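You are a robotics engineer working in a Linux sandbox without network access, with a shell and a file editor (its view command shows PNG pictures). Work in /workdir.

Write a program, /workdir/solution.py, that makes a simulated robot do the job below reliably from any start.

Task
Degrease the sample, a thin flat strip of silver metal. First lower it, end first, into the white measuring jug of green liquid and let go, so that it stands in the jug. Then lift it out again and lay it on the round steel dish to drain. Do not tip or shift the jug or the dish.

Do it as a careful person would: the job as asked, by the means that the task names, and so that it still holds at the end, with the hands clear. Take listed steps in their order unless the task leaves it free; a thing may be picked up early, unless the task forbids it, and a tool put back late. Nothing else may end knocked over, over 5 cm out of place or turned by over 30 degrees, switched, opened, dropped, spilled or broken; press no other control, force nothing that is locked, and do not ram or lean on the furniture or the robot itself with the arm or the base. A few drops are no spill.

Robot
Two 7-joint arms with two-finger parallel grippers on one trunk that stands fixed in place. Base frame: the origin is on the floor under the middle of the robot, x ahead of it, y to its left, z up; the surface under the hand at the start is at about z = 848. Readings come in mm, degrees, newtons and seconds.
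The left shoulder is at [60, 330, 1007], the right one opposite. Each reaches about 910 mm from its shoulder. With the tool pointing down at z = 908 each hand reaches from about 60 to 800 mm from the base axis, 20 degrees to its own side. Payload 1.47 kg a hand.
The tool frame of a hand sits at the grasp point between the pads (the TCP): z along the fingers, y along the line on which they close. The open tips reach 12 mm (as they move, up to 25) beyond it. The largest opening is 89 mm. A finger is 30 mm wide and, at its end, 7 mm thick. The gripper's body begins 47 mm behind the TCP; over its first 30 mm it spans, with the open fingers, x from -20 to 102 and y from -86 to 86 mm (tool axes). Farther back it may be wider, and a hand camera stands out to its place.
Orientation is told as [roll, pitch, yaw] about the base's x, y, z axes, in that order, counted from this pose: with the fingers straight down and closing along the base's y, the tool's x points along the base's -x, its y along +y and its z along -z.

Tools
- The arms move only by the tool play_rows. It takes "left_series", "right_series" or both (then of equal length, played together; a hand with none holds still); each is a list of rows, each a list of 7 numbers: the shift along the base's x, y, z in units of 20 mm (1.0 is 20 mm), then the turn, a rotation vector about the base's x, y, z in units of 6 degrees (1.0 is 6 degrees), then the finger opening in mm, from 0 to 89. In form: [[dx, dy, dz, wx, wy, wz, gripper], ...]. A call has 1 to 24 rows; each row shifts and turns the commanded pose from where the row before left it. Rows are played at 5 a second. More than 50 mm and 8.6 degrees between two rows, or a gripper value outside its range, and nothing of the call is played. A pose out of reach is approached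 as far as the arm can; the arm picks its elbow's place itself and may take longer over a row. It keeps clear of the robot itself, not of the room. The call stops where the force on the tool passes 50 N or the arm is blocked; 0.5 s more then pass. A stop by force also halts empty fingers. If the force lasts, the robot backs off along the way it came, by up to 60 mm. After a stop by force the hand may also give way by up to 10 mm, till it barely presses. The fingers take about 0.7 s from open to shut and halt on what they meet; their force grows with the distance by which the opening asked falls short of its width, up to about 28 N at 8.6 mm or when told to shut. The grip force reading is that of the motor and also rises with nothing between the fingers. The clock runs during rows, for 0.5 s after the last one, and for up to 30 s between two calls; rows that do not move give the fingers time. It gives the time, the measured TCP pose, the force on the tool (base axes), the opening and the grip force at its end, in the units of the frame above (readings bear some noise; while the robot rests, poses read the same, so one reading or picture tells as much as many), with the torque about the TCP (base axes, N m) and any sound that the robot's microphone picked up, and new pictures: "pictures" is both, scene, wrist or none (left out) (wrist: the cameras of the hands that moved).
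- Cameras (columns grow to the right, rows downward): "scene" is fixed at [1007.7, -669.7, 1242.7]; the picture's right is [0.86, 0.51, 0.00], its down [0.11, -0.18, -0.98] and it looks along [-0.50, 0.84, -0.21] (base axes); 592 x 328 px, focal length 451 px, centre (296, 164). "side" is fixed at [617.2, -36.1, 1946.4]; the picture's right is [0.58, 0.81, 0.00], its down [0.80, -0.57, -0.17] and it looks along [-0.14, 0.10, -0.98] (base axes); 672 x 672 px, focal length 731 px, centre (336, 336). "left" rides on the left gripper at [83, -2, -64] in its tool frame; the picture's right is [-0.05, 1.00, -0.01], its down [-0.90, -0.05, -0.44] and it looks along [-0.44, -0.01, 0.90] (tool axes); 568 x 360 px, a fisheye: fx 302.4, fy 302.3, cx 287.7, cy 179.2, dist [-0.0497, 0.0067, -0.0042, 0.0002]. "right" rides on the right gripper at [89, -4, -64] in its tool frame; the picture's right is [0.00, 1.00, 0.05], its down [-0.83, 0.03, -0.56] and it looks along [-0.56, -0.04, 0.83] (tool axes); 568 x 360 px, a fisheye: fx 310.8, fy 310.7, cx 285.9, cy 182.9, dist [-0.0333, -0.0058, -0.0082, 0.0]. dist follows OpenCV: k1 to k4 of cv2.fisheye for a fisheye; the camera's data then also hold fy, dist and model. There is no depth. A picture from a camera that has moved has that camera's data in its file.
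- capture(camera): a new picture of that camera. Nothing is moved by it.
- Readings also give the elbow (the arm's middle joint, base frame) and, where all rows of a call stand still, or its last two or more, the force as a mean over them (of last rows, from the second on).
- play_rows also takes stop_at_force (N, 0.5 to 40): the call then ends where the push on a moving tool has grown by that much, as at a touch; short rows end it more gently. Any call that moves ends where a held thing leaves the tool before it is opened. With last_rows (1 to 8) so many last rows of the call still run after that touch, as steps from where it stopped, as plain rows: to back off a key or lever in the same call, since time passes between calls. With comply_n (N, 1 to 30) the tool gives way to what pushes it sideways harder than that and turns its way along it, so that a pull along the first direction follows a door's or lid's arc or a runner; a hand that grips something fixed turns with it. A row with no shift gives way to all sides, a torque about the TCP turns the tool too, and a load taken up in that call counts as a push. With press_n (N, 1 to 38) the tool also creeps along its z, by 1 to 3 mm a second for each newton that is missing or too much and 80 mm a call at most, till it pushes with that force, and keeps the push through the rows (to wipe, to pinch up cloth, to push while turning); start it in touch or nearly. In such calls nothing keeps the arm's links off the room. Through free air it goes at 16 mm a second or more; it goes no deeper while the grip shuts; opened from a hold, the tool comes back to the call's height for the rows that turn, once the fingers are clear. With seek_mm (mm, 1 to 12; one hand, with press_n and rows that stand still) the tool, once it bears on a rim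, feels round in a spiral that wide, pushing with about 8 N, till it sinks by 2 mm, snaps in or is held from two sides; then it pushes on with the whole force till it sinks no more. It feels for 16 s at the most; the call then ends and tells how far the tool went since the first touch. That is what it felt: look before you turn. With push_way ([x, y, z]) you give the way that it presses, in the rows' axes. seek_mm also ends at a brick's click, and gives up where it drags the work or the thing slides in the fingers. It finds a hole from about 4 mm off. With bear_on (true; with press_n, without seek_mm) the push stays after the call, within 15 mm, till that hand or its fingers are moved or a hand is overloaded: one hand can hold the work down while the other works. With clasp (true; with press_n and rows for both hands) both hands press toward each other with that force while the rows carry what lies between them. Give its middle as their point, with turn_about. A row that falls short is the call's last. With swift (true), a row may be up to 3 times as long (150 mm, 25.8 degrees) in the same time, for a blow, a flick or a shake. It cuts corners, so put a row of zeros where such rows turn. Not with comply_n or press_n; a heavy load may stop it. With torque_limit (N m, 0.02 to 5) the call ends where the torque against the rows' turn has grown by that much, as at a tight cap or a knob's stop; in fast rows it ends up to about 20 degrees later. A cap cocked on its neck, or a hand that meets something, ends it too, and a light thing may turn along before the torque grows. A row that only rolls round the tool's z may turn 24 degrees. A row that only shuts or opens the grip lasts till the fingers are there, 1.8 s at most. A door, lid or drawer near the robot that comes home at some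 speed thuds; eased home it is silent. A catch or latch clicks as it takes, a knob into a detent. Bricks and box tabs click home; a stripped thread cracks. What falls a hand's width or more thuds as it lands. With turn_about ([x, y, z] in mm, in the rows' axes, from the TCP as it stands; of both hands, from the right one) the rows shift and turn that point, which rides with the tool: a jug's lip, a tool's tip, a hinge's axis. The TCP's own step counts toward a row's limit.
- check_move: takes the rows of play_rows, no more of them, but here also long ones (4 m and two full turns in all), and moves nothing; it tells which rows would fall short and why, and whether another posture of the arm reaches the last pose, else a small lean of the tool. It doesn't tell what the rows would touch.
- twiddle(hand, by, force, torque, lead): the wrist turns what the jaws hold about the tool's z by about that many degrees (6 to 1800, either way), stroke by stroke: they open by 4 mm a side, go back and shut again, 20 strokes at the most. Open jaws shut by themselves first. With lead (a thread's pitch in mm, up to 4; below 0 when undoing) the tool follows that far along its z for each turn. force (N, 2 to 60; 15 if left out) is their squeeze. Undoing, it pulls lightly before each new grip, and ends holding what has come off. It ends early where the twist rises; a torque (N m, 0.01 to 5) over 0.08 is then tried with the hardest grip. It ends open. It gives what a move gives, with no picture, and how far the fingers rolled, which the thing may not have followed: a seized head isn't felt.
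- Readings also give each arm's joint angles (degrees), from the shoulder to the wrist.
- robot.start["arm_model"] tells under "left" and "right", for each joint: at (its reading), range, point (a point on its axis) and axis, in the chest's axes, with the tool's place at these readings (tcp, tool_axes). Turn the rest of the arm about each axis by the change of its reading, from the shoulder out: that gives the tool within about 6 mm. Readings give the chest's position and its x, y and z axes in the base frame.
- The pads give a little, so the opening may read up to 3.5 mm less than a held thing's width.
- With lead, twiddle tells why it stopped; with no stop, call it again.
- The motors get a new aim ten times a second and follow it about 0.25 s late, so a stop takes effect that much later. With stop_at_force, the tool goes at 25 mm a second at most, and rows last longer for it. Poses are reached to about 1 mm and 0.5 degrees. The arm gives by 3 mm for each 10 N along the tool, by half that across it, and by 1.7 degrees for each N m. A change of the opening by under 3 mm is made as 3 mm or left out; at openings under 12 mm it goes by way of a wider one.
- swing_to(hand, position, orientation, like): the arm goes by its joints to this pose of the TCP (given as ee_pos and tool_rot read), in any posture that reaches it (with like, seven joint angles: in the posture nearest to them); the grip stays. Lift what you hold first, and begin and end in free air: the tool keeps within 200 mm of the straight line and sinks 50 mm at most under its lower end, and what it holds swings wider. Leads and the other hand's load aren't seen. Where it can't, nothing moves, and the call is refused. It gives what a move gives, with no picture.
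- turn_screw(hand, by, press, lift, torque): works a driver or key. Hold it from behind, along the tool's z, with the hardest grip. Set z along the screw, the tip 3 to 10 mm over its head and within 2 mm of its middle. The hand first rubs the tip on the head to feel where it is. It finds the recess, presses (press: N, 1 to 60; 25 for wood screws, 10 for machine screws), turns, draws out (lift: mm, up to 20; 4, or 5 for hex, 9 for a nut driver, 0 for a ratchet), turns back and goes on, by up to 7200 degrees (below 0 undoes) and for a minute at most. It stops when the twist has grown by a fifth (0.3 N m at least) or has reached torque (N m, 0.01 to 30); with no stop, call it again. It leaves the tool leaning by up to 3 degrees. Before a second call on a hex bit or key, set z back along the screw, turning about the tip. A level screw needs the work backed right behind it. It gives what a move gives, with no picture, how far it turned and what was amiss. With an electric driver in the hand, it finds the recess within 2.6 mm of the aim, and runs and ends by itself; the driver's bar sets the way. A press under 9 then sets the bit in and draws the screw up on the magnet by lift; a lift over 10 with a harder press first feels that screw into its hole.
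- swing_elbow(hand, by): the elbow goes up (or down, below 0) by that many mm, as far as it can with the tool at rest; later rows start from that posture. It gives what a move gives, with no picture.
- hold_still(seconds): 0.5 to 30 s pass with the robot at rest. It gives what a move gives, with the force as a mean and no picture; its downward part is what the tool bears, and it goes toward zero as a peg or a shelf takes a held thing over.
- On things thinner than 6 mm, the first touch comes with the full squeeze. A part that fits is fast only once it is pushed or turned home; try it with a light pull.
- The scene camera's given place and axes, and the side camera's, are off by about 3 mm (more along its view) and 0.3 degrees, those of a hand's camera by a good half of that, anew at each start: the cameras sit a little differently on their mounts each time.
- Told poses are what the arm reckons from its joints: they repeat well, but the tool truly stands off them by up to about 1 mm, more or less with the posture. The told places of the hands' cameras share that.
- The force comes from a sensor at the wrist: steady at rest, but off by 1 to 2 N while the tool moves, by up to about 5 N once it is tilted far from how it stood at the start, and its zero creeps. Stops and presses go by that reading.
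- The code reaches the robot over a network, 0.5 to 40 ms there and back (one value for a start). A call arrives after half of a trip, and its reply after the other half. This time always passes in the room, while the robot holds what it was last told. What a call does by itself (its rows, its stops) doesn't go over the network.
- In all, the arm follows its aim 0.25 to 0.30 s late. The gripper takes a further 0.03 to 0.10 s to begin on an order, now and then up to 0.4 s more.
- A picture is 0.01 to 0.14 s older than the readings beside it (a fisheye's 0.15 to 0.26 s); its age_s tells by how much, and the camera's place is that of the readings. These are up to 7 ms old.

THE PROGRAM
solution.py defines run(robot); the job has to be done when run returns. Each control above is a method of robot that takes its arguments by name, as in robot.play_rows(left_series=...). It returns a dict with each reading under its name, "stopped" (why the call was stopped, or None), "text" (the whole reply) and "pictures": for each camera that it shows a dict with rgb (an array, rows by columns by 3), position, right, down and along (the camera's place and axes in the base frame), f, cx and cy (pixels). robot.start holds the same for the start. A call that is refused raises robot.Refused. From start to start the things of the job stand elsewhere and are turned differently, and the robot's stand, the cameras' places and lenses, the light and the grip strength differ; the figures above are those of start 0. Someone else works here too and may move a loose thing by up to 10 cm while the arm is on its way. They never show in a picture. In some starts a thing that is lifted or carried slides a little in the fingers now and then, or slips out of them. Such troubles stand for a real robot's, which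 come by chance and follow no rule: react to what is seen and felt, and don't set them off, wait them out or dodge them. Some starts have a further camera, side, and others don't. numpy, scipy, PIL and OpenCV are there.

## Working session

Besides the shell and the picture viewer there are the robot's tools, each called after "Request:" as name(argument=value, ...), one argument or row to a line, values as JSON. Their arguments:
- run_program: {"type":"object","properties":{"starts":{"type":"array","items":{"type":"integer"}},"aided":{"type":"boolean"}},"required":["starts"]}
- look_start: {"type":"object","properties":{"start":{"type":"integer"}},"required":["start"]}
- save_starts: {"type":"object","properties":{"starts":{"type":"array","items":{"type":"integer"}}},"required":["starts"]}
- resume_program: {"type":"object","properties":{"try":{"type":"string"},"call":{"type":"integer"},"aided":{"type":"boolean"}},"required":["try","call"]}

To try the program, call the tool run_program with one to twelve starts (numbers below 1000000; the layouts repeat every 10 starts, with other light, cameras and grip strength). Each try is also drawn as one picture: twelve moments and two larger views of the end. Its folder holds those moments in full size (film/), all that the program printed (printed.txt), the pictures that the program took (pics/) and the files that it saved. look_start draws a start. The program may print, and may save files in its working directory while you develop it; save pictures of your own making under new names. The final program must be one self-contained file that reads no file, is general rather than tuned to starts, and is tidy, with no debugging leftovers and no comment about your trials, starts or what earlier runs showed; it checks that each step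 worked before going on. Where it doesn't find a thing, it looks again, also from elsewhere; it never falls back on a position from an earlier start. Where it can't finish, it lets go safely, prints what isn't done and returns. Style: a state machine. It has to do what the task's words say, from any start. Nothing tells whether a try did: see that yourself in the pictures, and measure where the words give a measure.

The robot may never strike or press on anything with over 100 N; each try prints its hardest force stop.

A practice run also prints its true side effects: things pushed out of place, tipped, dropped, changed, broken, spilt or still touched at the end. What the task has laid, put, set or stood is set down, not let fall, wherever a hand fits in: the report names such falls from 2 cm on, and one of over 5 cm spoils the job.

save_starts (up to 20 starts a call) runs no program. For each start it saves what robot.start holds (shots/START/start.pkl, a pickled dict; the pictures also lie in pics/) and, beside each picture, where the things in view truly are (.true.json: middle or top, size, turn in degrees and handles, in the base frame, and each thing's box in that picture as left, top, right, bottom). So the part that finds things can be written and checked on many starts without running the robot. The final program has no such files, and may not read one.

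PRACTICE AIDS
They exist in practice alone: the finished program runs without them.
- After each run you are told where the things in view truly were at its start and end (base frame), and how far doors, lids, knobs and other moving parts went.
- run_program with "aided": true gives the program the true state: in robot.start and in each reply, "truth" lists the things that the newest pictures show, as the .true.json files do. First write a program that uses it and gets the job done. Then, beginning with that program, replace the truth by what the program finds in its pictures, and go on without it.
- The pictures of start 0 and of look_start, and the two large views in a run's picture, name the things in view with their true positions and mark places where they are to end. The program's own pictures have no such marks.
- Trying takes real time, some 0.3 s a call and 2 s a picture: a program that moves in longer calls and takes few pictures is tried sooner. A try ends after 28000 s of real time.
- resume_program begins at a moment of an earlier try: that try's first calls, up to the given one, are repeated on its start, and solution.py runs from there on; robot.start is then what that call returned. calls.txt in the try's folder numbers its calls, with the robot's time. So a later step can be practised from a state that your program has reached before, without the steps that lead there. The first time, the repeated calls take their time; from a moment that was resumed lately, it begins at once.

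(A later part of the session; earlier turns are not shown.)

```bash
cd /workdir && wc -l src/* dev/*.py dev/*.sh && cat src/1_geometry.py
```

```text
   279 src/1_geometry.py
   293 src/2_vision.py
   170 src/3_arm.py
   136 src/4_plan.py
   160 src/5_rig.py
   258 src/6_job.py
    22 dev/cam.py
    12 dev/chg.py
    20 dev/e1.py
    32 dev/e2.py
    51 dev/e3.py
    30 dev/e4.py
    26 dev/e5.py
    91 dev/hooks.py
    38 dev/lib.py
    16 dev/rel.py
    12 dev/sheet.py
  1296 dev/sol.py
    19 dev/t1.py
    23 dev/t2.py
    29 dev/t3.py
     9 dev/t4.py
    21 dev/t5.py
    14 dev/t6.py
    11 dev/t7.py
    19 dev/vw.py
     3 dev/build.sh
     3 dev/ev.sh
     3 dev/seg.sh
  3096 total
"""Degrease the sample: stand the metal strip in the jug, then lay it on the dish.

Lengths are in mm and angles in degrees, in the base frame. A pose is a 4 x 4 matrix.
"""
from contextlib import suppress
from copy import copy
from dataclasses import dataclass, replace
from enum import Enum, auto
from functools import partial
from itertools import product

import cv2
import numpy as np
from scipy.ndimage import gaussian_filter1d, maximum_filter
from scipy.spatial.transform import Rotation

# ---------------------------------------------------------------------------- geometry

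X, Y, Z = np.eye(3)


def sin(angle):
    return np.sin(np.radians(angle))


def cos(angle):
    return np.cos(np.radians(angle))


def wrap(angle):
    return (angle + 180) % 360 - 180


def norm(vectors):
    return np.linalg.norm(vectors, axis=-1)


def unit(vectors):
    return vectors / (norm(vectors)[..., None] + 1e-12)


def heading(azimuth):
    """The level unit vector(s) of that azimuth."""
    return np.stack([cos(azimuth), sin(azimuth), np.zeros(np.shape(azimuth))], -1)


def azimuth_of(vector):
    return np.degrees(np.arctan2(vector[1], vector[0]))


def shift(vector):
    pose = np.eye(4)
    pose[:3, 3] = vector
    return pose


def turn(axis, angle, point=(0, 0, 0)):
    """The pose(s) of a turn by the angle(s) about a unit axis through the point."""
    skew = np.array([[0, -axis[2], axis[1]], [axis[2], 0, -axis[0]], [-axis[1], axis[0], 0]])
    angle = np.asarray(angle, float)[..., None, None]
    pose = np.zeros(angle.shape[:-2] + (4, 4))
    pose[..., :3, :3] = np.eye(3) + sin(angle) * skew + (1 - cos(angle)) * (skew @ skew)
    pose[..., :3, 3] = point - pose[..., :3, :3] @ point
    pose[..., 3, 3] = 1
    return pose


def sloped(place, azimuth, rise):
    """A pose whose x axis climbs by `rise` toward `azimuth` and whose y axis is level."""
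    return shift(place) @ turn(Z, azimuth) @ turn(Y, -rise)


def above(pose, height):
    return shift(height * Z) @ pose


def inverse(pose):
    return np.linalg.inv(pose)


def place_of(pose):
    return pose[..., :3, 3]


def carry(pose, points):
    """Points of the pose's own frame, told in the frame that the pose is given in."""
    return (pose[..., :3, :3] @ np.asarray(points, float)[..., None])[..., 0] + place_of(pose)


def turn_between(first, second):
    return Rotation.from_matrix(second[:3, :3] @ first[:3, :3].T).as_rotvec(degrees=True)


@dataclass
class Boxes:
    """Boxes that are aligned with the axes of one pose."""
    pose: np.ndarray
    low: np.ndarray
    high: np.ndarray

    def corners(self):
        picks = np.array(list(product((False, True), repeat=3)))
        return carry(self.pose, np.where(picks, self.high[:, None], self.low[:, None]))

    def gaps(self, points):
        """For each box the distance to the nearest of the points; below zero if inside."""
        local = (points - place_of(self.pose)) @ self.pose[:3, :3]
        beyond = np.maximum(self.low[:, None] - local, local - self.high[:, None])
        return (norm(np.maximum(beyond, 0)) + np.minimum(beyond.max(-1), 0)).min(1, initial=1e3)

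    def hides(self, eye, points):
        start = (eye - place_of(self.pose)) @ self.pose[:3, :3]
        way = ((points - eye) @ self.pose[:3, :3])[..., None, :] + 1e-9
        first, second = (self.low - start) / way, (self.high - start) / way
        enter, leave = np.minimum(first, second).max(-1), np.maximum(first, second).min(-1)
        return ((0 < enter) & (enter < leave) & (enter < 0.995)).any(-1)


def box_outline(pose, size, counts, eye):
    """Points on a box's edges, the edges' directions there, and which of them face the eye."""
    half = np.asarray(size) / 2
    local_eye = (eye - place_of(pose)) @ pose[:3, :3]
    points, tangents, facing = [], [], []
    for axis, first, second in product(range(3), (-1, 1), (-1, 1)):
        signs = np.roll([0.0, first, second], axis)
        edge = np.tile(signs, (counts[axis], 1))
        edge[:, axis] = np.linspace(-0.92, 0.92, counts[axis])
        points.append(edge * half)
        tangents.append(np.tile(pose[:3, axis], (counts[axis], 1)))
        facing.append(np.full(counts[axis], (signs * local_eye > half).any()))
    return carry(pose, np.vstack(points)), np.vstack(tangents), np.concatenate(facing)


def joined(outlines):
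    return tuple(np.concatenate(part) for part in zip(*outlines))


# ---------------------------------------------------------------------------- the things

@dataclass
class Strip:
    """The sample. Its pose lies at its middle, with x along it and z across its faces."""
    pose: np.ndarray
    length: float = 140.0
    width: float = 40.0
    thickness: float = 6.0

    @property
    def size(self):
        return np.array([self.length, self.width, self.thickness])

    @property
    def centre(self):
        return place_of(self.pose)

    @property
    def bottom(self):
        return self.centre[2] - abs(self.pose[2, :3]) @ self.size / 2

    @property
    def tilt(self):
        return np.degrees(np.arccos(min(abs(self.pose[2, 2]), 1)))

    def at(self, pose):
        return replace(self, pose=pose)

    def boxes(self):
        return Boxes(self.pose, -self.size[None] / 2, self.size[None] / 2)

    def outline(self, eye):
        return box_outline(self.pose, self.size, (36, 16, 0), eye)

    def surface(self):
        return np.vstack([self.outline(Z)[0], self.boxes().corners()[0]])

    def hides(self, eye, points):
        return self.boxes().hides(eye, points)


@dataclass
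class Vessel:
    """A round open vessel with a straight, flaring wall; `foot` is where its axis meets the table."""
    foot: np.ndarray
    radius: float
    height: float
    wall: float
    floor: float
    taper: float

    @property
    def centre(self):
        return self.foot + self.height * Z

    @property
    def mouth(self):
        return self.radius - self.wall

    @property
    def floor_radius(self):
        return self.mouth * self.taper

    def holds(self, strip):
        return (norm((strip.centre - self.foot)[:2]) < 0.7 * self.radius
                and self.floor - 7 < strip.bottom - self.foot[2] < self.floor + 35)

    def ring(self, radius, height, count):
        angles = np.arange(count) * 360 / count
        return self.foot + radius * heading(angles) + height * Z, heading(angles + 90)

    def rings(self):
        return [(self.radius, self.height - 0.7, 90), (self.mouth, self.height - 0.7, 45)]

    def outline(self, eye):
        points, tangents = joined(self.ring(*ring) for ring in self.rings())
        return points, tangents, ~self.hides(eye, points)

    def surface(self):
        rings = [(self.radius, self.height, 100), (self.mouth, self.height, 100)]
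        rings += [(self.radius * (self.taper + (1 - self.taper) * part), self.height * part, 36)
                  for part in (0.3, 0.5, 0.7, 0.87)]
        return np.vstack([self.ring(*ring)[0] for ring in rings])

    def hides(self, eye, points):
        """Whether the line of sight to each point crosses the wall below the rim."""
        local, way = points - self.foot, eye - points
        to_rim = np.clip((self.height - local[..., 2]) / np.maximum(way[..., 2], 1e-3), 0, 1)
        steps = to_rim[..., None] * np.linspace(0.1, 1, 8)
        line = local[..., None, :] + steps[..., None] * way[..., None, :]
        bore = np.interp(line[..., 2], (self.floor, self.height), (self.floor_radius, self.mouth))
        inside = norm(line[..., :2]) < bore + self.wall / 2
        on_floor = norm(local[..., :2]) < self.floor_radius + 1
        return (inside.any(-1) | on_floor) & ~inside.all(-1) & (local[..., 2] < self.height - 2)


@dataclass
class Dish(Vessel):
    radius: float = 74.0
    height: float = 42.0
    wall: float = 2.5
    floor: float = 14.0
    taper: float = 0.86

    def rings(self):
        return super().rings() + [(self.floor_radius, self.floor, 45)]

    def surface(self):
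        floor = [self.ring(radius, self.floor, int(radius))[0] for radius in np.arange(self.floor_radius, 5, -12)]
        return np.vstack([super().surface(), *floor])


@dataclass
class Jug(Vessel):
    radius: float = 48.0
    height: float = 110.0
    wall: float = 3.0
    floor: float = 4.0
    taper: float = 0.85
    handle: float | None = None

    def hides(self, eye, points):
        local = points - self.centre
        sunk = (norm(local[..., :2]) < self.mouth) & (local[..., 2] < -0.36 * self.height)
        return sunk | super().hides(eye, points)

    def handle_outline(self, eye):
        """The two outer edges of the handle."""
        bends = np.array([(1.1, 0.95), (1.35, 0.94), (1.6, 0.87), (1.72, 0.76), (1.7, 0.4), (1.3, 0.25)])
        along = np.linspace(0, len(bends) - 1, 26)
        out, up = (np.interp(along, range(len(bends)), column)[:, None] for column in bends.T)
        spine = self.foot + out * self.radius * heading(self.handle) + up * self.height * Z
        points = np.vstack([spine + side * heading(self.handle + 90) for side in (-5, 5)])
        return points, np.tile(unit(np.gradient(spine, axis=0)), (2, 1)), ~self.hides(eye, points)

    def surface(self):
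        handles = range(0, 360, 20) if self.handle is None else [self.handle]
        return np.vstack([super().surface()]
                         + [replace(self, handle=way).handle_outline(Z)[0] for way in handles])
```

```bash
cd /workdir && cat src/2_vision.py
```

```text
# ---------------------------------------------------------------------------- vision

SEARCH_AREA = np.array([(200, 1050), (-600, 600)])
EDGE_WINDOW = 40


class View:
    """One picture, with its camera and the bodies that may stand in the way in it."""

    def __init__(self, picture, blockers=()):
        self.picture, self.blockers = picture, list(blockers)
        self.eye = np.array(picture["position"], float)
        self.axes = np.array([picture["right"], picture["down"], picture["along"]], float).T
        smooth = cv2.GaussianBlur(np.asarray(picture["rgb"], np.float32), (0, 0), 0.7)
        red, green, blue = cv2.split(np.log(smooth + 12))
        self.tones = cv2.merge([(red + green + blue) / 3, 1.5 * (red - green), 1.2 * (green - blue)])

    def behind(self, *bodies):
        view = copy(self)
        view.blockers = [*self.blockers, *bodies]
        return view

    def project(self, points):
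        local, lens = (points - self.eye) @ self.axes, self.picture
        if lens.get("model") == "fisheye":
            aside = norm(local[..., :2]) + 1e-9
            angle = np.minimum(np.arctan2(aside, local[..., 2]), 1.4)
            scale = angle * np.polyval([*lens["dist"][::-1], 1], angle ** 2) / aside
        else:
            scale = 1 / np.maximum(local[..., 2], 1)
        focal = np.array([lens["f"], lens.get("fy", lens["f"])])
        return local[..., :2] * scale[..., None] * focal + (lens["cx"] - 0.5, lens["cy"] - 0.5)

    def sees(self, points):
        pixels, size = self.project(points), np.array(self.tones.shape[1::-1])
        seen = ((pixels > 3) & (pixels < size - 4)).all(-1)
        seen &= unit(points - self.eye) @ self.axes[:, 2] > cos(56)
        for blocker in self.blockers:
            seen &= ~blocker.hides(self.eye, points)
        return seen

    def sample(self, pixels):
        return cv2.remap(self.tones, pixels.astype(np.float32), None, cv2.INTER_LINEAR,
                         borderMode=cv2.BORDER_REPLICATE)

    def across(self, points, tangents):
        """The pixels of outline points and the outline's normals in the picture."""
        pixels = self.project(points)
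        along = unit(self.project(points + tangents) - pixels)
        return pixels, along[:, ::-1] * (1, -1)

    def edges(self, pixels, normals, window):
        """How clearly an edge runs along the outline at each whole pixel's offset from it."""
        line = pixels[:, None] + np.arange(-window - 1, window + 2)[:, None] * normals[:, None]
        aside = 2 * (normals[:, ::-1] * (1, -1))[:, None]
        tones = sum(self.sample(line + side * aside) for side in (-1, 0, 1)) / 3
        step = norm(tones[:, 2:] - tones[:, :-2])
        around = gaussian_filter1d(step, 3.5, axis=1)
        return (step - around) / (around + 0.06)

    def from_above(self, grid):
        """The picture laid on a level grid of points, and where that is in sight."""
        seen = cv2.resize(self.sees(grid[::5, ::5]).astype(np.float32), grid.shape[1::-1])
        return self.sample(self.project(grid)), cv2.erode(seen, np.ones((7, 7)))


def edge_field(views, grid):
    """Edge directions on the grid as doubled angles, averaged over the views."""
    field, weight = 0, 0
    for view in views:
        tones, seen = view.from_above(grid)
        tones = cv2.GaussianBlur(tones, (0, 0), 0.8)
        slope = np.gradient(tones, axis=1) + 1j * np.gradient(tones, axis=0)
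        field = field + seen * (slope ** 2).sum(-1) / ((abs(slope) ** 2).sum(-1) + 0.05 ** 2)
        weight = weight + seen
    return field / (weight + 0.4)


class Search:
    """Tries outlines at every place of an area."""
    STEP, LAYER, BORDER = 2, 4, 48

    def __init__(self, views, area, height):
        xs, ys = np.meshgrid(*(np.arange(*span, self.STEP, dtype=float) for span in area))
        self.views, self.grid, self.layers = views, np.stack([xs, ys, np.full_like(xs, height)], -1), {}

    def layer(self, index):
        if index not in self.layers:
            field = edge_field(self.views, self.grid + index * self.LAYER * Z)
            self.layers[index] = np.pad(field, self.BORDER).astype(np.complex64)
        return self.layers[index]

    def match(self, points, tangents):
        """How well the edges follow a line that is given from each place of the grid."""
        total, (rows, columns) = 0, self.grid.shape[:2]
        cells = np.round(points / (self.STEP, self.STEP, self.LAYER)).astype(int) + (self.BORDER, self.BORDER, 0)
        for (column, row, index), way in zip(cells, unit(tangents[:, :2])):
            total -= (self.layer(index)[row:row + rows, column:column + columns] * complex(*way) ** -2).real
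        return np.maximum(total / len(points), 0.01)

    def best(self, scores):
        """The three best places, the best first, each with the index of the score that won there."""
        score = np.max(scores, 0)
        cells = zip(*np.nonzero((score == maximum_filter(score, 25)) & (score > 0.1)))
        return [(self.grid[cell], np.argmax([each[cell] for each in scores]))
                for cell in sorted(cells, key=lambda cell: -score[cell])[:3]]


def vessel_guesses(kind, views, table):
    """The likeliest places of a vessel of that kind on a table of roughly that height."""
    model, scores = kind(np.zeros(3)), []
    search = Search(views, SEARCH_AREA, table + model.height)
    rims = list(product(model.radius * np.arange(0.93, 1.06, 0.03), range(-16, 17, 8)))
    for rim in rims:
        quarters = zip(*(np.split(part, 4) for part in model.ring(*rim, 96)))
        scores.append(np.prod([search.match(*quarter) for quarter in quarters], 0) ** 0.25)
    return [kind(place + (rims[index][1] - model.height) * Z) for place, index in search.best(scores)]


def strip_guesses(strip, views, area, table, rests=((0, 0),)):
    """The likeliest poses of the strip; each of `rests` is a height of its lower end and a slope."""
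    search, poses, scores = Search(views, area, table + strip.thickness), [], []
    for (height, rise), azimuth in product(rests, range(0, 360, 3)):
        if rise or azimuth < 180:
            pose = sloped((height + strip.length / 2 * sin(rise)) * Z, azimuth, rise)
            sides = []
            for (along, out, count), sign in product(((X, Y, 24), (Y, X, 10)), (-0.5, 0.5)):
                side = (np.linspace(-0.45, 0.45, count)[:, None] * along + sign * out) * strip.size
                sides.append(search.match(carry(pose, side), np.tile(pose[:3, :3] @ along, (count, 1))))
            ends = [cv2.dilate(end, np.ones((3, 3))) for end in sides[2:]]
            scores.append((sides[0] * sides[1]) ** 0.3 * (ends[0] * ends[1]) ** 0.2)
            poses.append(pose @ shift(-strip.thickness / 2 * Z))
    return [strip.at(shift(place) @ poses[index]) for place, index in search.best(scores)]


def support(outline, views, slack=1):
    """The share of an outline's visible points that lie on edges in the pictures."""
    hits = []
    for view in views:
        points, tangents, facing = outline(view.eye)
        seen = facing & view.sees(points)
        if seen.any():
            edges = view.edges(*view.across(points[seen], tangents[seen]), slack + 8)
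            hits += list(np.clip(edges[:, 8:-8].max(1) / 0.5, 0, 1))
    return sum(hits) / max(len(hits), 60)


def fit(build, spread, views, rounds=4):
    """The thing build(change) whose outline lies best on the pictures' edges.

    `spread` tells by how much each number of the change is expected to differ from zero.
    """
    spread, random = np.array(spread, float), np.random.default_rng(0)
    best = np.zeros(len(spread))
    for width in 1.2 * 0.6 ** np.arange(rounds):
        shapes = [build((best + nudge) * spread).outline for nudge in (0, *0.01 * np.eye(len(spread)))]
        edges, rates = [], []
        for view in views:
            points, tangents, facing = shapes[0](view.eye)
            seen = facing & view.sees(points)
            if seen.any():
                pixels, normals = view.across(points[seen], tangents[seen])
                moved = np.array([view.project(shape(view.eye)[0][seen]) for shape in shapes[1:]])
                rates.append(((moved - pixels) * normals).sum(-1) / 0.01)
                edges.append(view.edges(pixels, normals, EDGE_WINDOW))
        if not edges:
            break
        tries = [anneal(np.vstack(edges), np.hstack(rates), best, width * part, random)
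                 for part in (1, 1, 0.5, 0.2, 0.05)]
        best = max(tries, key=lambda found: found[0])[1]
    return build(best * spread)


def anneal(edges, rates, start, width, random):
    """Cross-entropy search, given the edges across each point and how fast the points move."""
    def score(numbers, table):
        at = np.clip((numbers - start) @ rates + EDGE_WINDOW, 0, 2 * EDGE_WINDOW - 0.001)
        index = at.astype(int) + np.arange(len(table)) * table.shape[1]
        value = table.take(index) * (1 - at % 1) + table.take(index + 1) * (at % 1)
        return value.mean(-1) - 0.006 * (numbers ** 2).sum(-1)

    mean, scatter = start, width ** 2 * np.eye(len(start))
    for blur in (2, 1.5, 1.5, 1, 1, 0.7, 0.7, 0.5, 0.5, 0.5):
        drawn = random.multivariate_normal(mean, scatter, 400)
        table = gaussian_filter1d(np.maximum(edges, 0), blur, axis=1)
        elite = drawn[np.argsort(score(drawn, table))[-24:]]
        mean, scatter = elite[-10:].mean(0), 0.1 * scatter + np.atleast_2d(np.cov(elite.T))
    return score(mean, np.maximum(edges, 0)), mean


def fit_vessel(vessel, views, reach, rise):
    """The vessel moved by about `reach`, raised by about `rise` and scaled to suit the pictures."""
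    def build(change):
        scale = 1 + change[3]
        return replace(vessel, foot=vessel.foot + change[:3], radius=scale * vessel.radius,
                       height=scale * vessel.height, floor=scale * vessel.floor)

    return fit(build, [reach, reach, rise, 0.025], views)


def fit_handle(jug, views):
    def turned(way):
        return replace(jug, handle=way)

    rough = max(range(0, 360, 2), key=lambda way: support(turned(way).handle_outline, views, 2))
    return turned(rough)


def fit_lying(strip, views, reach, resize=False):
    """The strip moved in its own plane, and perhaps resized, to suit the pictures."""
    def build(change):
        moved = strip.at(strip.pose @ shift((*change[:2], 0)) @ turn(Z, change[2]))
        if resize:
            moved.length, moved.width = strip.length + change[3], strip.width + change[4]
            moved.pose = moved.pose @ shift(change[5] * Z)
        return moved

    sizes = [0.04 * strip.length, 0.04 * strip.width, 3] if resize else []
    return fit(build, [reach, reach, 3, *sizes], views)


def fit_freely(strip, views, reach, twist):
    """The strip shifted by about `reach` and turned by about `twist` to suit the pictures."""
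    def build(change):
        move = shift(change[:3])
        move[:3, :3] = Rotation.from_rotvec(change[3:], degrees=True).as_matrix()
        return strip.at(strip.pose @ move)

    return fit(build, [reach] * 3 + [twist] * 3, views)


def standing(strip, jug, azimuth, lean, gap=0.0, aside=0.0):
    """The pose of a strip with its foot on the jug's floor that leans on the rim toward `azimuth`."""
    out = np.sqrt(max(jug.mouth ** 2 - (strip.width / 2 + abs(aside)) ** 2, 1)) - gap
    rest = jug.centre + out * heading(azimuth) + aside * heading(azimuth + 90)
    inside = (jug.height - jug.floor) / cos(lean)
    return sloped(rest, azimuth, 90 - lean) @ shift((strip.length / 2 - inside, 0, strip.thickness / 2))


def fit_standing(strip, jug, views, azimuth, lean):
    def build(change):
        pose = standing(strip, jug, azimuth + change[0], lean + change[1], change[2])
        return strip.at(pose @ shift((*change[3:5], 0)) @ turn(Z, change[5], strip.length / 3 * X)
                        @ turn(X, change[6]))

    return fit(build, [5, 3, 1.2, 1.2, 1.5, 1, 1.5], views)


def resting(strip, dish, azimuth, margin):
    """The pose of a strip that climbs from the dish's floor to its rim toward `azimuth`."""
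    low = np.sqrt(dish.floor_radius ** 2 - (strip.width / 2) ** 2) - margin
    high = np.sqrt(dish.mouth ** 2 - (strip.width / 2) ** 2)
    rise = np.degrees(np.arctan2(dish.height - dish.floor, low + high))
    end = dish.foot + dish.floor * Z - low * heading(azimuth)
    return sloped(end, azimuth, rise) @ shift((strip.length / 2, 0, strip.thickness / 2))


def fit_held(strip, tool, own_view, other_views):
    """The held strip, slid and pivoted between the pads to suit the pictures."""
    def build(change):
        return strip.at(strip.pose @ turn(Y, change[2], pads) @ shift((change[0], 0, change[1])))

    def fitted(rough):
        return fit(lambda change: build(rough + change), [4, 2, 4], [own_view])

    def merit(held, slack):
        return support(held.outline, [own_view], slack) + support(held.outline, other_views, 2)

    pads = carry(inverse(strip.pose) @ tool, 18 * Z) * X
    pivots = sorted(range(-120, 31, 5), key=lambda pivot: merit(build(pivot * Z), 4))
    return max((fitted(pivot * Z) for pivot in (0, *pivots[-3:])), key=lambda held: merit(held, 0))


def strip_candidates(guess, jug, dish, views):
    """Groups of fitted poses of the strip near the guess, the likelier ways to rest first."""
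    def best_of(options, pose_of):
        return max(options, key=lambda option: support(guess.at(pose_of(*option)).outline, views, 3))

    area, table = guess.centre[:2, None] + (-170, 170), jug.foot[2]
    likely = [fit_lying(flat, views, 3) for flat in strip_guesses(guess, views, area, table)]
    if norm((jug.foot - guess.centre)[:2]) < 150:
        ways = product(range(0, 360, 5), range(8, 34, 6))
        likely.append(fit_standing(guess, jug, views, *best_of(ways, partial(standing, guess, jug))))
    if dish.holds(guess):
        azimuth = azimuth_of(guess.pose[:3, 0] * guess.pose[2, 0])
        way = best_of(product([azimuth], range(0, 25, 3)), partial(resting, guess, dish))
        likely.append(fit_freely(guess.at(resting(guess, dish, *way)), views, 2, 1.5))
    yield likely
    rests = [*product([0], range(7, 64, 7)), *product([dish.floor], (13, 19)),
             *product((30, dish.height, jug.height), [0])]
    yield [fit_freely(raised, views, 3, 4) for raised in strip_guesses(guess, views, area, table, rests)]
```

```bash
cd /workdir && cat src/3_arm.py src/4_plan.py
```

```text
# ---------------------------------------------------------------------------- the arms

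WIDE_OPEN, SHUT = 89.0, 0.0
PAD = 30.0
TOOL_DOWN = np.diag([-1.0, 1.0, -1.0])
FINGER_EDGES = (((12, 44.5, 10.8), (-12, 44.5, 10.8), 14), ((-14.8, 44.5, 7), (-14.8, 44.5, -23), 20),
                ((14.9, 47.2, 10.3), (14.9, 50, 10.3), 10), ((14.9, 51.3, 9), (14.9, 51.3, 0), 9),
                ((14.9, 52.5, -5), (14.9, 52.5, -23), 12))


def tip_reach(opening):
    """How far the finger tips stand beyond the TCP."""
    return np.interp(opening, (0, 20, 40, 50, 60, 70, 89), (25, 25.5, 24.3, 23.1, 21.2, 18.7, 12.4))


@dataclass
class OpenFingers:
    """The wide open fingers as their own camera sees them."""
    pose: np.ndarray

    def outline(self, eye):
        lines = [carry(self.pose, np.linspace(*edge) * (1, side, 1))
                 for edge, side in product(FINGER_EDGES, (-1, 1))]
        return joined((line, unit(np.gradient(line, axis=0)), np.ones(len(line), bool)) for line in lines)


def angle_about(axis, start, end):
    return np.degrees(np.arctan2(np.cross(start, end) @ axis,
                                 (start * end).sum(-1) - (start @ axis) * (end @ axis)))


def two_turns(outer, inner, start, end, branch):
    """The angles about two crossed axes that bring `start` to `end`; NaN where there are none."""
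    on_outer, on_inner = end @ outer, start @ inner
    rest = (start * start).sum(-1) - on_outer ** 2 - on_inner ** 2
    rest = branch * np.sqrt(np.where(rest > 0, rest, np.nan))
    between = np.outer(on_outer, outer) + np.outer(on_inner, inner) + np.outer(rest, np.cross(outer, inner))
    return angle_about(outer, between, end), angle_about(inner, start, between)


class Arm:
    """The readings, the kinematics and the shape of one arm."""

    def __init__(self, name, start):
        self.name, self.order, self.load = name, WIDE_OPEN, None
        self.read(start)
        model, chest = start["arm_model"][name], shift(start["chest position"])
        chest[:3, :3] = np.array(start["chest axes"]).T
        self.points = carry(chest, model["point"])
        self.axes = unit(np.array(model["axis"]) @ chest[:3, :3].T)
        self.model_joints, self.limits = np.array(model["at"]), np.array(model["range"]).T
        self.model_tool = chest @ shift(model["tcp"])
        self.model_tool[:3, :3] @= Rotation.from_matrix(np.array(model["tool_axes"]).T).as_matrix()
        self.shoulder, self.wrist = self.points[1], self.points[5]
        bends = np.arange(*self.limits[:, 3], 0.5) - self.model_joints[3]
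        spans = norm(carry(self.joint(3, bends), self.wrist) - self.shoulder)
        self.spans, self.bends = spans[:spans.argmax():-1], bends[:spans.argmax():-1]
        camera = start["pictures"][name]
        self.camera = shift(camera["position"])
        self.camera[:3, :3] = np.array([camera["right"], camera["down"], camera["along"]]).T
        self.camera = inverse(self.pose) @ self.camera
        self.camera_error = np.zeros(3)

    def read(self, reply):
        self.pose = shift(reply[f"{self.name}_ee_pos"])
        angles = Rotation.from_euler("xyz", reply[f"{self.name}_tool_rot"], degrees=True)
        self.pose[:3, :3] = angles.as_matrix() @ TOOL_DOWN
        self.joints = np.array(reply[f"{self.name}_joint angles"])
        self.opening = reply[f"{self.name}_grip_width"]
        self.force = np.array(reply[f"{self.name}_wrist_force"])

    def joint(self, index, change):
        return turn(self.axes[index], change, self.points[index])

    def forward(self, postures):
        """For rows of joint angles: the tool's poses, the joints' places and their axes."""
        moved, points, axes = np.eye(4), [], []
        for index, change in enumerate((postures - self.model_joints).T):
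            moved = moved @ self.joint(index, change)
            points.append(carry(moved, self.points[index]))
            axes.append(moved[:, :3, :3] @ self.axes[index])
        return moved @ self.model_tool, np.stack(points, 1), np.stack(axes, 1)

    def postures(self, pose):
        """The postures that reach a pose, solved in closed form for many angles of the last joint."""
        last, wrist_side, shoulder_side = np.array(list(product(range(-168, 169, 3), (-1, 1), (-1, 1)))).T
        change = np.zeros((7, len(last)))
        change[6] = last - self.model_joints[6]
        rest = pose @ inverse(self.model_tool) @ self.joint(6, -change[6])
        span = carry(rest, self.wrist) - self.shoulder
        change[3] = np.interp(norm(span), self.spans, self.bends, np.nan, np.nan)
        if np.isnan(change[3]).all():
            return np.zeros((0, 7))
        change[4:6] = two_turns(self.axes[4], self.axes[5], -(span[:, None] @ rest[:, :3, :3])[:, 0],
                                carry(self.joint(3, -change[3]), self.shoulder) - self.wrist, wrist_side)
        for index in (5, 4, 3):
            rest = rest @ self.joint(index, -change[index])
        change[:2] = two_turns(self.axes[0], self.axes[1], self.axes[2][None],
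                               rest[:, :3, :3] @ self.axes[2], shoulder_side)
        rest = self.joint(1, -change[1]) @ self.joint(0, -change[0]) @ rest
        change[2] = angle_about(self.axes[2], self.axes[1], rest[:, :3, :3] @ self.axes[1])
        joints = wrap(change.T + self.model_joints)
        allowed = ((joints > self.limits[0] + 5) & (joints < self.limits[1] - 5)).all(1)
        return joints[allowed & (abs(joints[:, [0, 2, 4]]) < (130, 110, 125)).all(1)]

    def strain(self, postures):
        """How awkward each posture is: near a limit, stretched, twisted, low or singular."""
        tools, points, axes = self.forward(postures)
        slack = np.minimum(postures - self.limits[0], self.limits[1] - postures)
        reserve = self.spans[-1] - norm(points[:, 5] - self.shoulder)
        jacobian = np.concatenate([axes, np.cross(axes, place_of(tools)[:, None] - points) / 400], -1)
        ease = np.linalg.svd(jacobian, compute_uv=False)[:, -1]
        return (2 * np.exp(-slack / 12).sum(1) + 5 * np.exp(-reserve / 10) + 2 * np.exp(-ease / 0.05)
                + 0.4 * ((postures[:, [2, 4]] / 90) ** 2).sum(1)
                + np.maximum((self.shoulder[2] + 80 - points[:, 3, 2]) / 100, 0) ** 2)

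    def effort(self, pose):
        postures = self.postures(pose)[::2]
        return self.strain(postures).min() if len(postures) else np.inf

    def posture_near(self, pose, joints, weight):
        """An easy posture for the pose that is close to the joint angles; None if out of reach."""
        postures = self.postures(pose)
        if not len(postures):
            return None
        return postures[np.argmin(self.strain(postures) + weight * norm(postures - joints))]

    def held(self, pose):
        return self.load.at(pose @ self.load.pose)

    def cover(self):
        """How much of the held strip's length lies between the pads."""
        line = carry(self.load.pose, np.arange(-self.load.length / 2, self.load.length / 2)[:, None] * X)
        return np.sum((abs(line[:, 0]) < PAD / 2) & (line[:, 2] < tip_reach(self.opening) + 2))

    def hand(self, pose):
        """The boxes of the hand as it is now, and of what it holds, with the tool at the pose."""
        parts = [self.fingers(pose, self.opening), self.body(pose)]
        return parts + [self.held(pose).boxes()] if self.load else parts

    def fingers(self, pose, opening):
        inner, tip = opening / 2, tip_reach(opening)
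        low = np.array([(-15, inner, tip - 42), (-12, inner - 3, tip - 55), (-12, inner - 5, -78)])
        high = np.array([(15, inner + 8, tip), (12, inner + 24, tip - 38), (12, inner + 43, tip - 55)])
        return Boxes(pose, np.vstack([low, np.where(Y, -high, low)]), np.vstack([high, np.where(Y, -low, high)]))

    def body(self, pose):
        """The gripper's housing, the wrist, and the camera on its stalk."""
        x, y, z = place_of(self.camera)
        low = [(-27, -53, -80), (-40, -53, -290), (-58, -22, -120), (x - 14, y - 18, z - 32), (35, y - 7, -130)]
        high = [(27, 53, -45), (40, 53, -80), (-28, 22, -78), (x + 30, y + 18, z + 10), (x, y + 7, z - 20)]
        return Boxes(pose, np.array(low), np.array(high))

    def links(self):
        """The upper arm and the forearm as they stand."""
        points = self.forward(self.joints[None])[1][0]
        for start, end in (points[[1, 3]], points[[3, 5]]):
            way = end - start
            pose = sloped(start, azimuth_of(way), np.degrees(np.arcsin(unit(way)[2])))
            yield Boxes(pose, np.full((1, 3), -55), np.array([[norm(way) + 50, 55, 55]]))

    def aimed(self, point, distance, azimuth, slant, sway=0.0):
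        """The tool pose whose camera looks down at a point, which then shows above the fingers."""
        sight = sloped(point, azimuth, slant - 90) @ turn(Z, sway) @ shift(-distance * X)
        return sight @ turn(Y, 98) @ turn(Z, -90) @ inverse(self.camera)

    def facing(self, point):
        return azimuth_of(point - self.shoulder)


# ---------------------------------------------------------------------------- planning

CLUTTER = 45.0      # the hand's body stays this high, over whatever else lies on the table
HOVER = 62.0        # every approach and retreat is a vertical move of at least this length
SLACK = 14.0        # the open fingers are this much wider than the strip
LEAN, RIM_GAP = 10.0, 3.0
DIRECTIONS = range(0, 360, 15)


@dataclass
class Move:
    """Where an arm takes or leaves the strip; `grasp` is the tool's pose in the strip's frame."""
    arm: Arm
    strip: Strip
    grasp: np.ndarray
    cost: float = 0.0

    @property
    def tool(self):
        return self.strip.pose @ self.grasp


def cheapest(moves):
    return min(moves, key=lambda move: move.cost)


def grasp_on(strip, cover, slant, roll):
    """A grasp by the edges that reaches `cover` in from the strip's +x end, slanted toward that end."""
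    if slant:
        back, depth = cover * sin(slant) ** 2, cover * sin(slant) * cos(slant)
    else:
        back, depth = cover - PAD, strip.thickness / 2 + (3 if strip.tilt > 45 else -0.5)
    corner = shift((strip.length / 2 - back, 0, -depth)) @ turn(Y, 180 + slant)
    return corner @ shift((PAD / 2, 0, -tip_reach(strip.width))) @ turn(Z, roll)


class Planner:
    """Chooses arms, grasps and directions so that all later steps stay within easy reach."""

    def __init__(self, arms, jug, dish):
        self.arms, self.jug, self.dish, self.table = arms, jug, dish, jug.foot[2]
        self.obstacles = np.vstack([jug.surface(), dish.surface()])
        self.later_costs = {}

    def later(self, key, plan):
        if key not in self.later_costs:
            self.later_costs[key] = plan().cost
        return self.later_costs[key]

    def lift(self, strip):
        """How far the strip has to rise from its pose before it may be carried sideways."""
        rims = [vessel.centre[2] + 25 - strip.bottom for vessel in (self.jug, self.dish)
                if strip.boxes().gaps(vessel.surface())[0] < 15]
        return max([HOVER, *rims])

    def dip_cover(self, strip):
        """How much of the strip's end the fingers may cover and still stay above the jug's rim."""
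        return np.clip(strip.length - (self.jug.height - self.jug.floor) / cos(LEAN) - 6, 16, PAD)

    def finger_gap(self, move):
        near = self.obstacles[norm(self.obstacles - place_of(move.tool)) < 110]
        fingers = [move.arm.fingers(move.tool, move.strip.width + more) for more in (0, SLACK)]
        if fingers[0].corners()[..., 2].min() < min(self.table, move.strip.bottom) - 2:
            return -np.inf
        return min(boxes.gaps(near).min() for boxes in fingers)

    def reach_cost(self, move):
        body = move.arm.body(move.tool)
        room = min(body.gaps(self.obstacles).min(), body.corners()[..., 2].min() - self.table - CLUTTER + 10)
        cost = 3 * np.exp((4 - room) / 4) + move.arm.effort(move.tool) if room > 4 else np.inf
        if cost < np.inf:
            cost += move.arm.effort(above(move.tool, self.lift(move.strip)))
        return cost

    def grasp_for(self, arm, strip, slant, roll, covers):
        """The grasp of this kind that best weighs a deep hold against room for the fingers."""
        moves = []
        for cover in covers:
            move = Move(arm, strip, grasp_on(strip, cover, slant, roll))
            gap = self.finger_gap(move)
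            move.cost = (max(PAD - cover, 0) / 5) ** 2 + max(3 - gap, 0) ** 2 + slant / 40
            moves.append(move)
            if gap > 3 or gap == -np.inf:
                break
        return cheapest(moves)

    def take(self, strip, onward, failed=()):
        """The best way to take the strip for the step `onward`, unlike the tool poses that failed."""
        covers = np.arange(PAD if onward == self.lay else self.dip_cover(strip), 9, -1.5)
        if onward == self.lay and not self.jug.holds(strip):
            covers = [(strip.length + PAD) / 2, *covers]
        moves = []
        for end, face in product((0, 180), repeat=2):
            turned = strip.at(strip.pose @ turn(Z, end) @ turn(X, face))
            if min(turned.pose[2, 0], turned.pose[2, 2]) < -0.7:
                continue
            for arm, slant, roll in product(self.arms, (0, 20, 30, 40, 50, 60), (0, 180)):
                move = self.grasp_for(arm, turned, slant, roll, covers)
                move.cost += 4 * sum(norm(place_of(move.tool - tool)) < 12 for tool in failed)
                if move.cost < np.inf:
                    move.cost += self.reach_cost(move)
                if move.cost < np.inf:
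                    key = (onward.__name__, arm.name, slant, roll, move.grasp[0, 3] > strip.length / 4)
                    move.cost += self.later(key, lambda: onward(move))
                moves.append(move)
        return cheapest(moves)

    def dip(self, hold):
        """The best way to stand the held strip in the jug, leaning away from the hand."""
        moves = []
        for azimuth in DIRECTIONS:
            move = replace(hold, strip=hold.strip.at(standing(hold.strip, self.jug, azimuth, LEAN, RIM_GAP)))
            move.cost = self.reach_cost(move)
            if move.cost < np.inf:
                settled = hold.strip.at(standing(hold.strip, self.jug, azimuth, LEAN + 2))
                move.cost += self.later(azimuth, lambda: self.take(settled, self.lay))
            moves.append(move)
        return cheapest(moves)

    def lay(self, hold):
        """The best way to lay the held strip on the dish, the held end as low as the fingers allow."""
        moves = []
        for end, margin, contact, cost in ((0, 6, 0.5, 0), (180, 14, 0.36, 2)):
            pose = resting(hold.strip, self.dish, 0, margin) @ turn(Z, end)
            alone = Planner(self.arms, self.dish, self.dish)
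            for raised in np.arange(0.5, 15, 0.5):
                strip = hold.strip.at(pose @ turn(Y, -raised, -contact * hold.strip.length * X))
                if alone.finger_gap(replace(hold, strip=strip)) > 2.5:
                    break
            for azimuth in DIRECTIONS:
                move = replace(hold, strip=strip.at(turn(Z, azimuth, self.dish.foot) @ strip.pose))
                move.cost = cost + raised / 8 + (self.reach_cost(move) if self.finger_gap(move) > 1 else np.inf)
                moves.append(move)
        return cheapest(moves)
```

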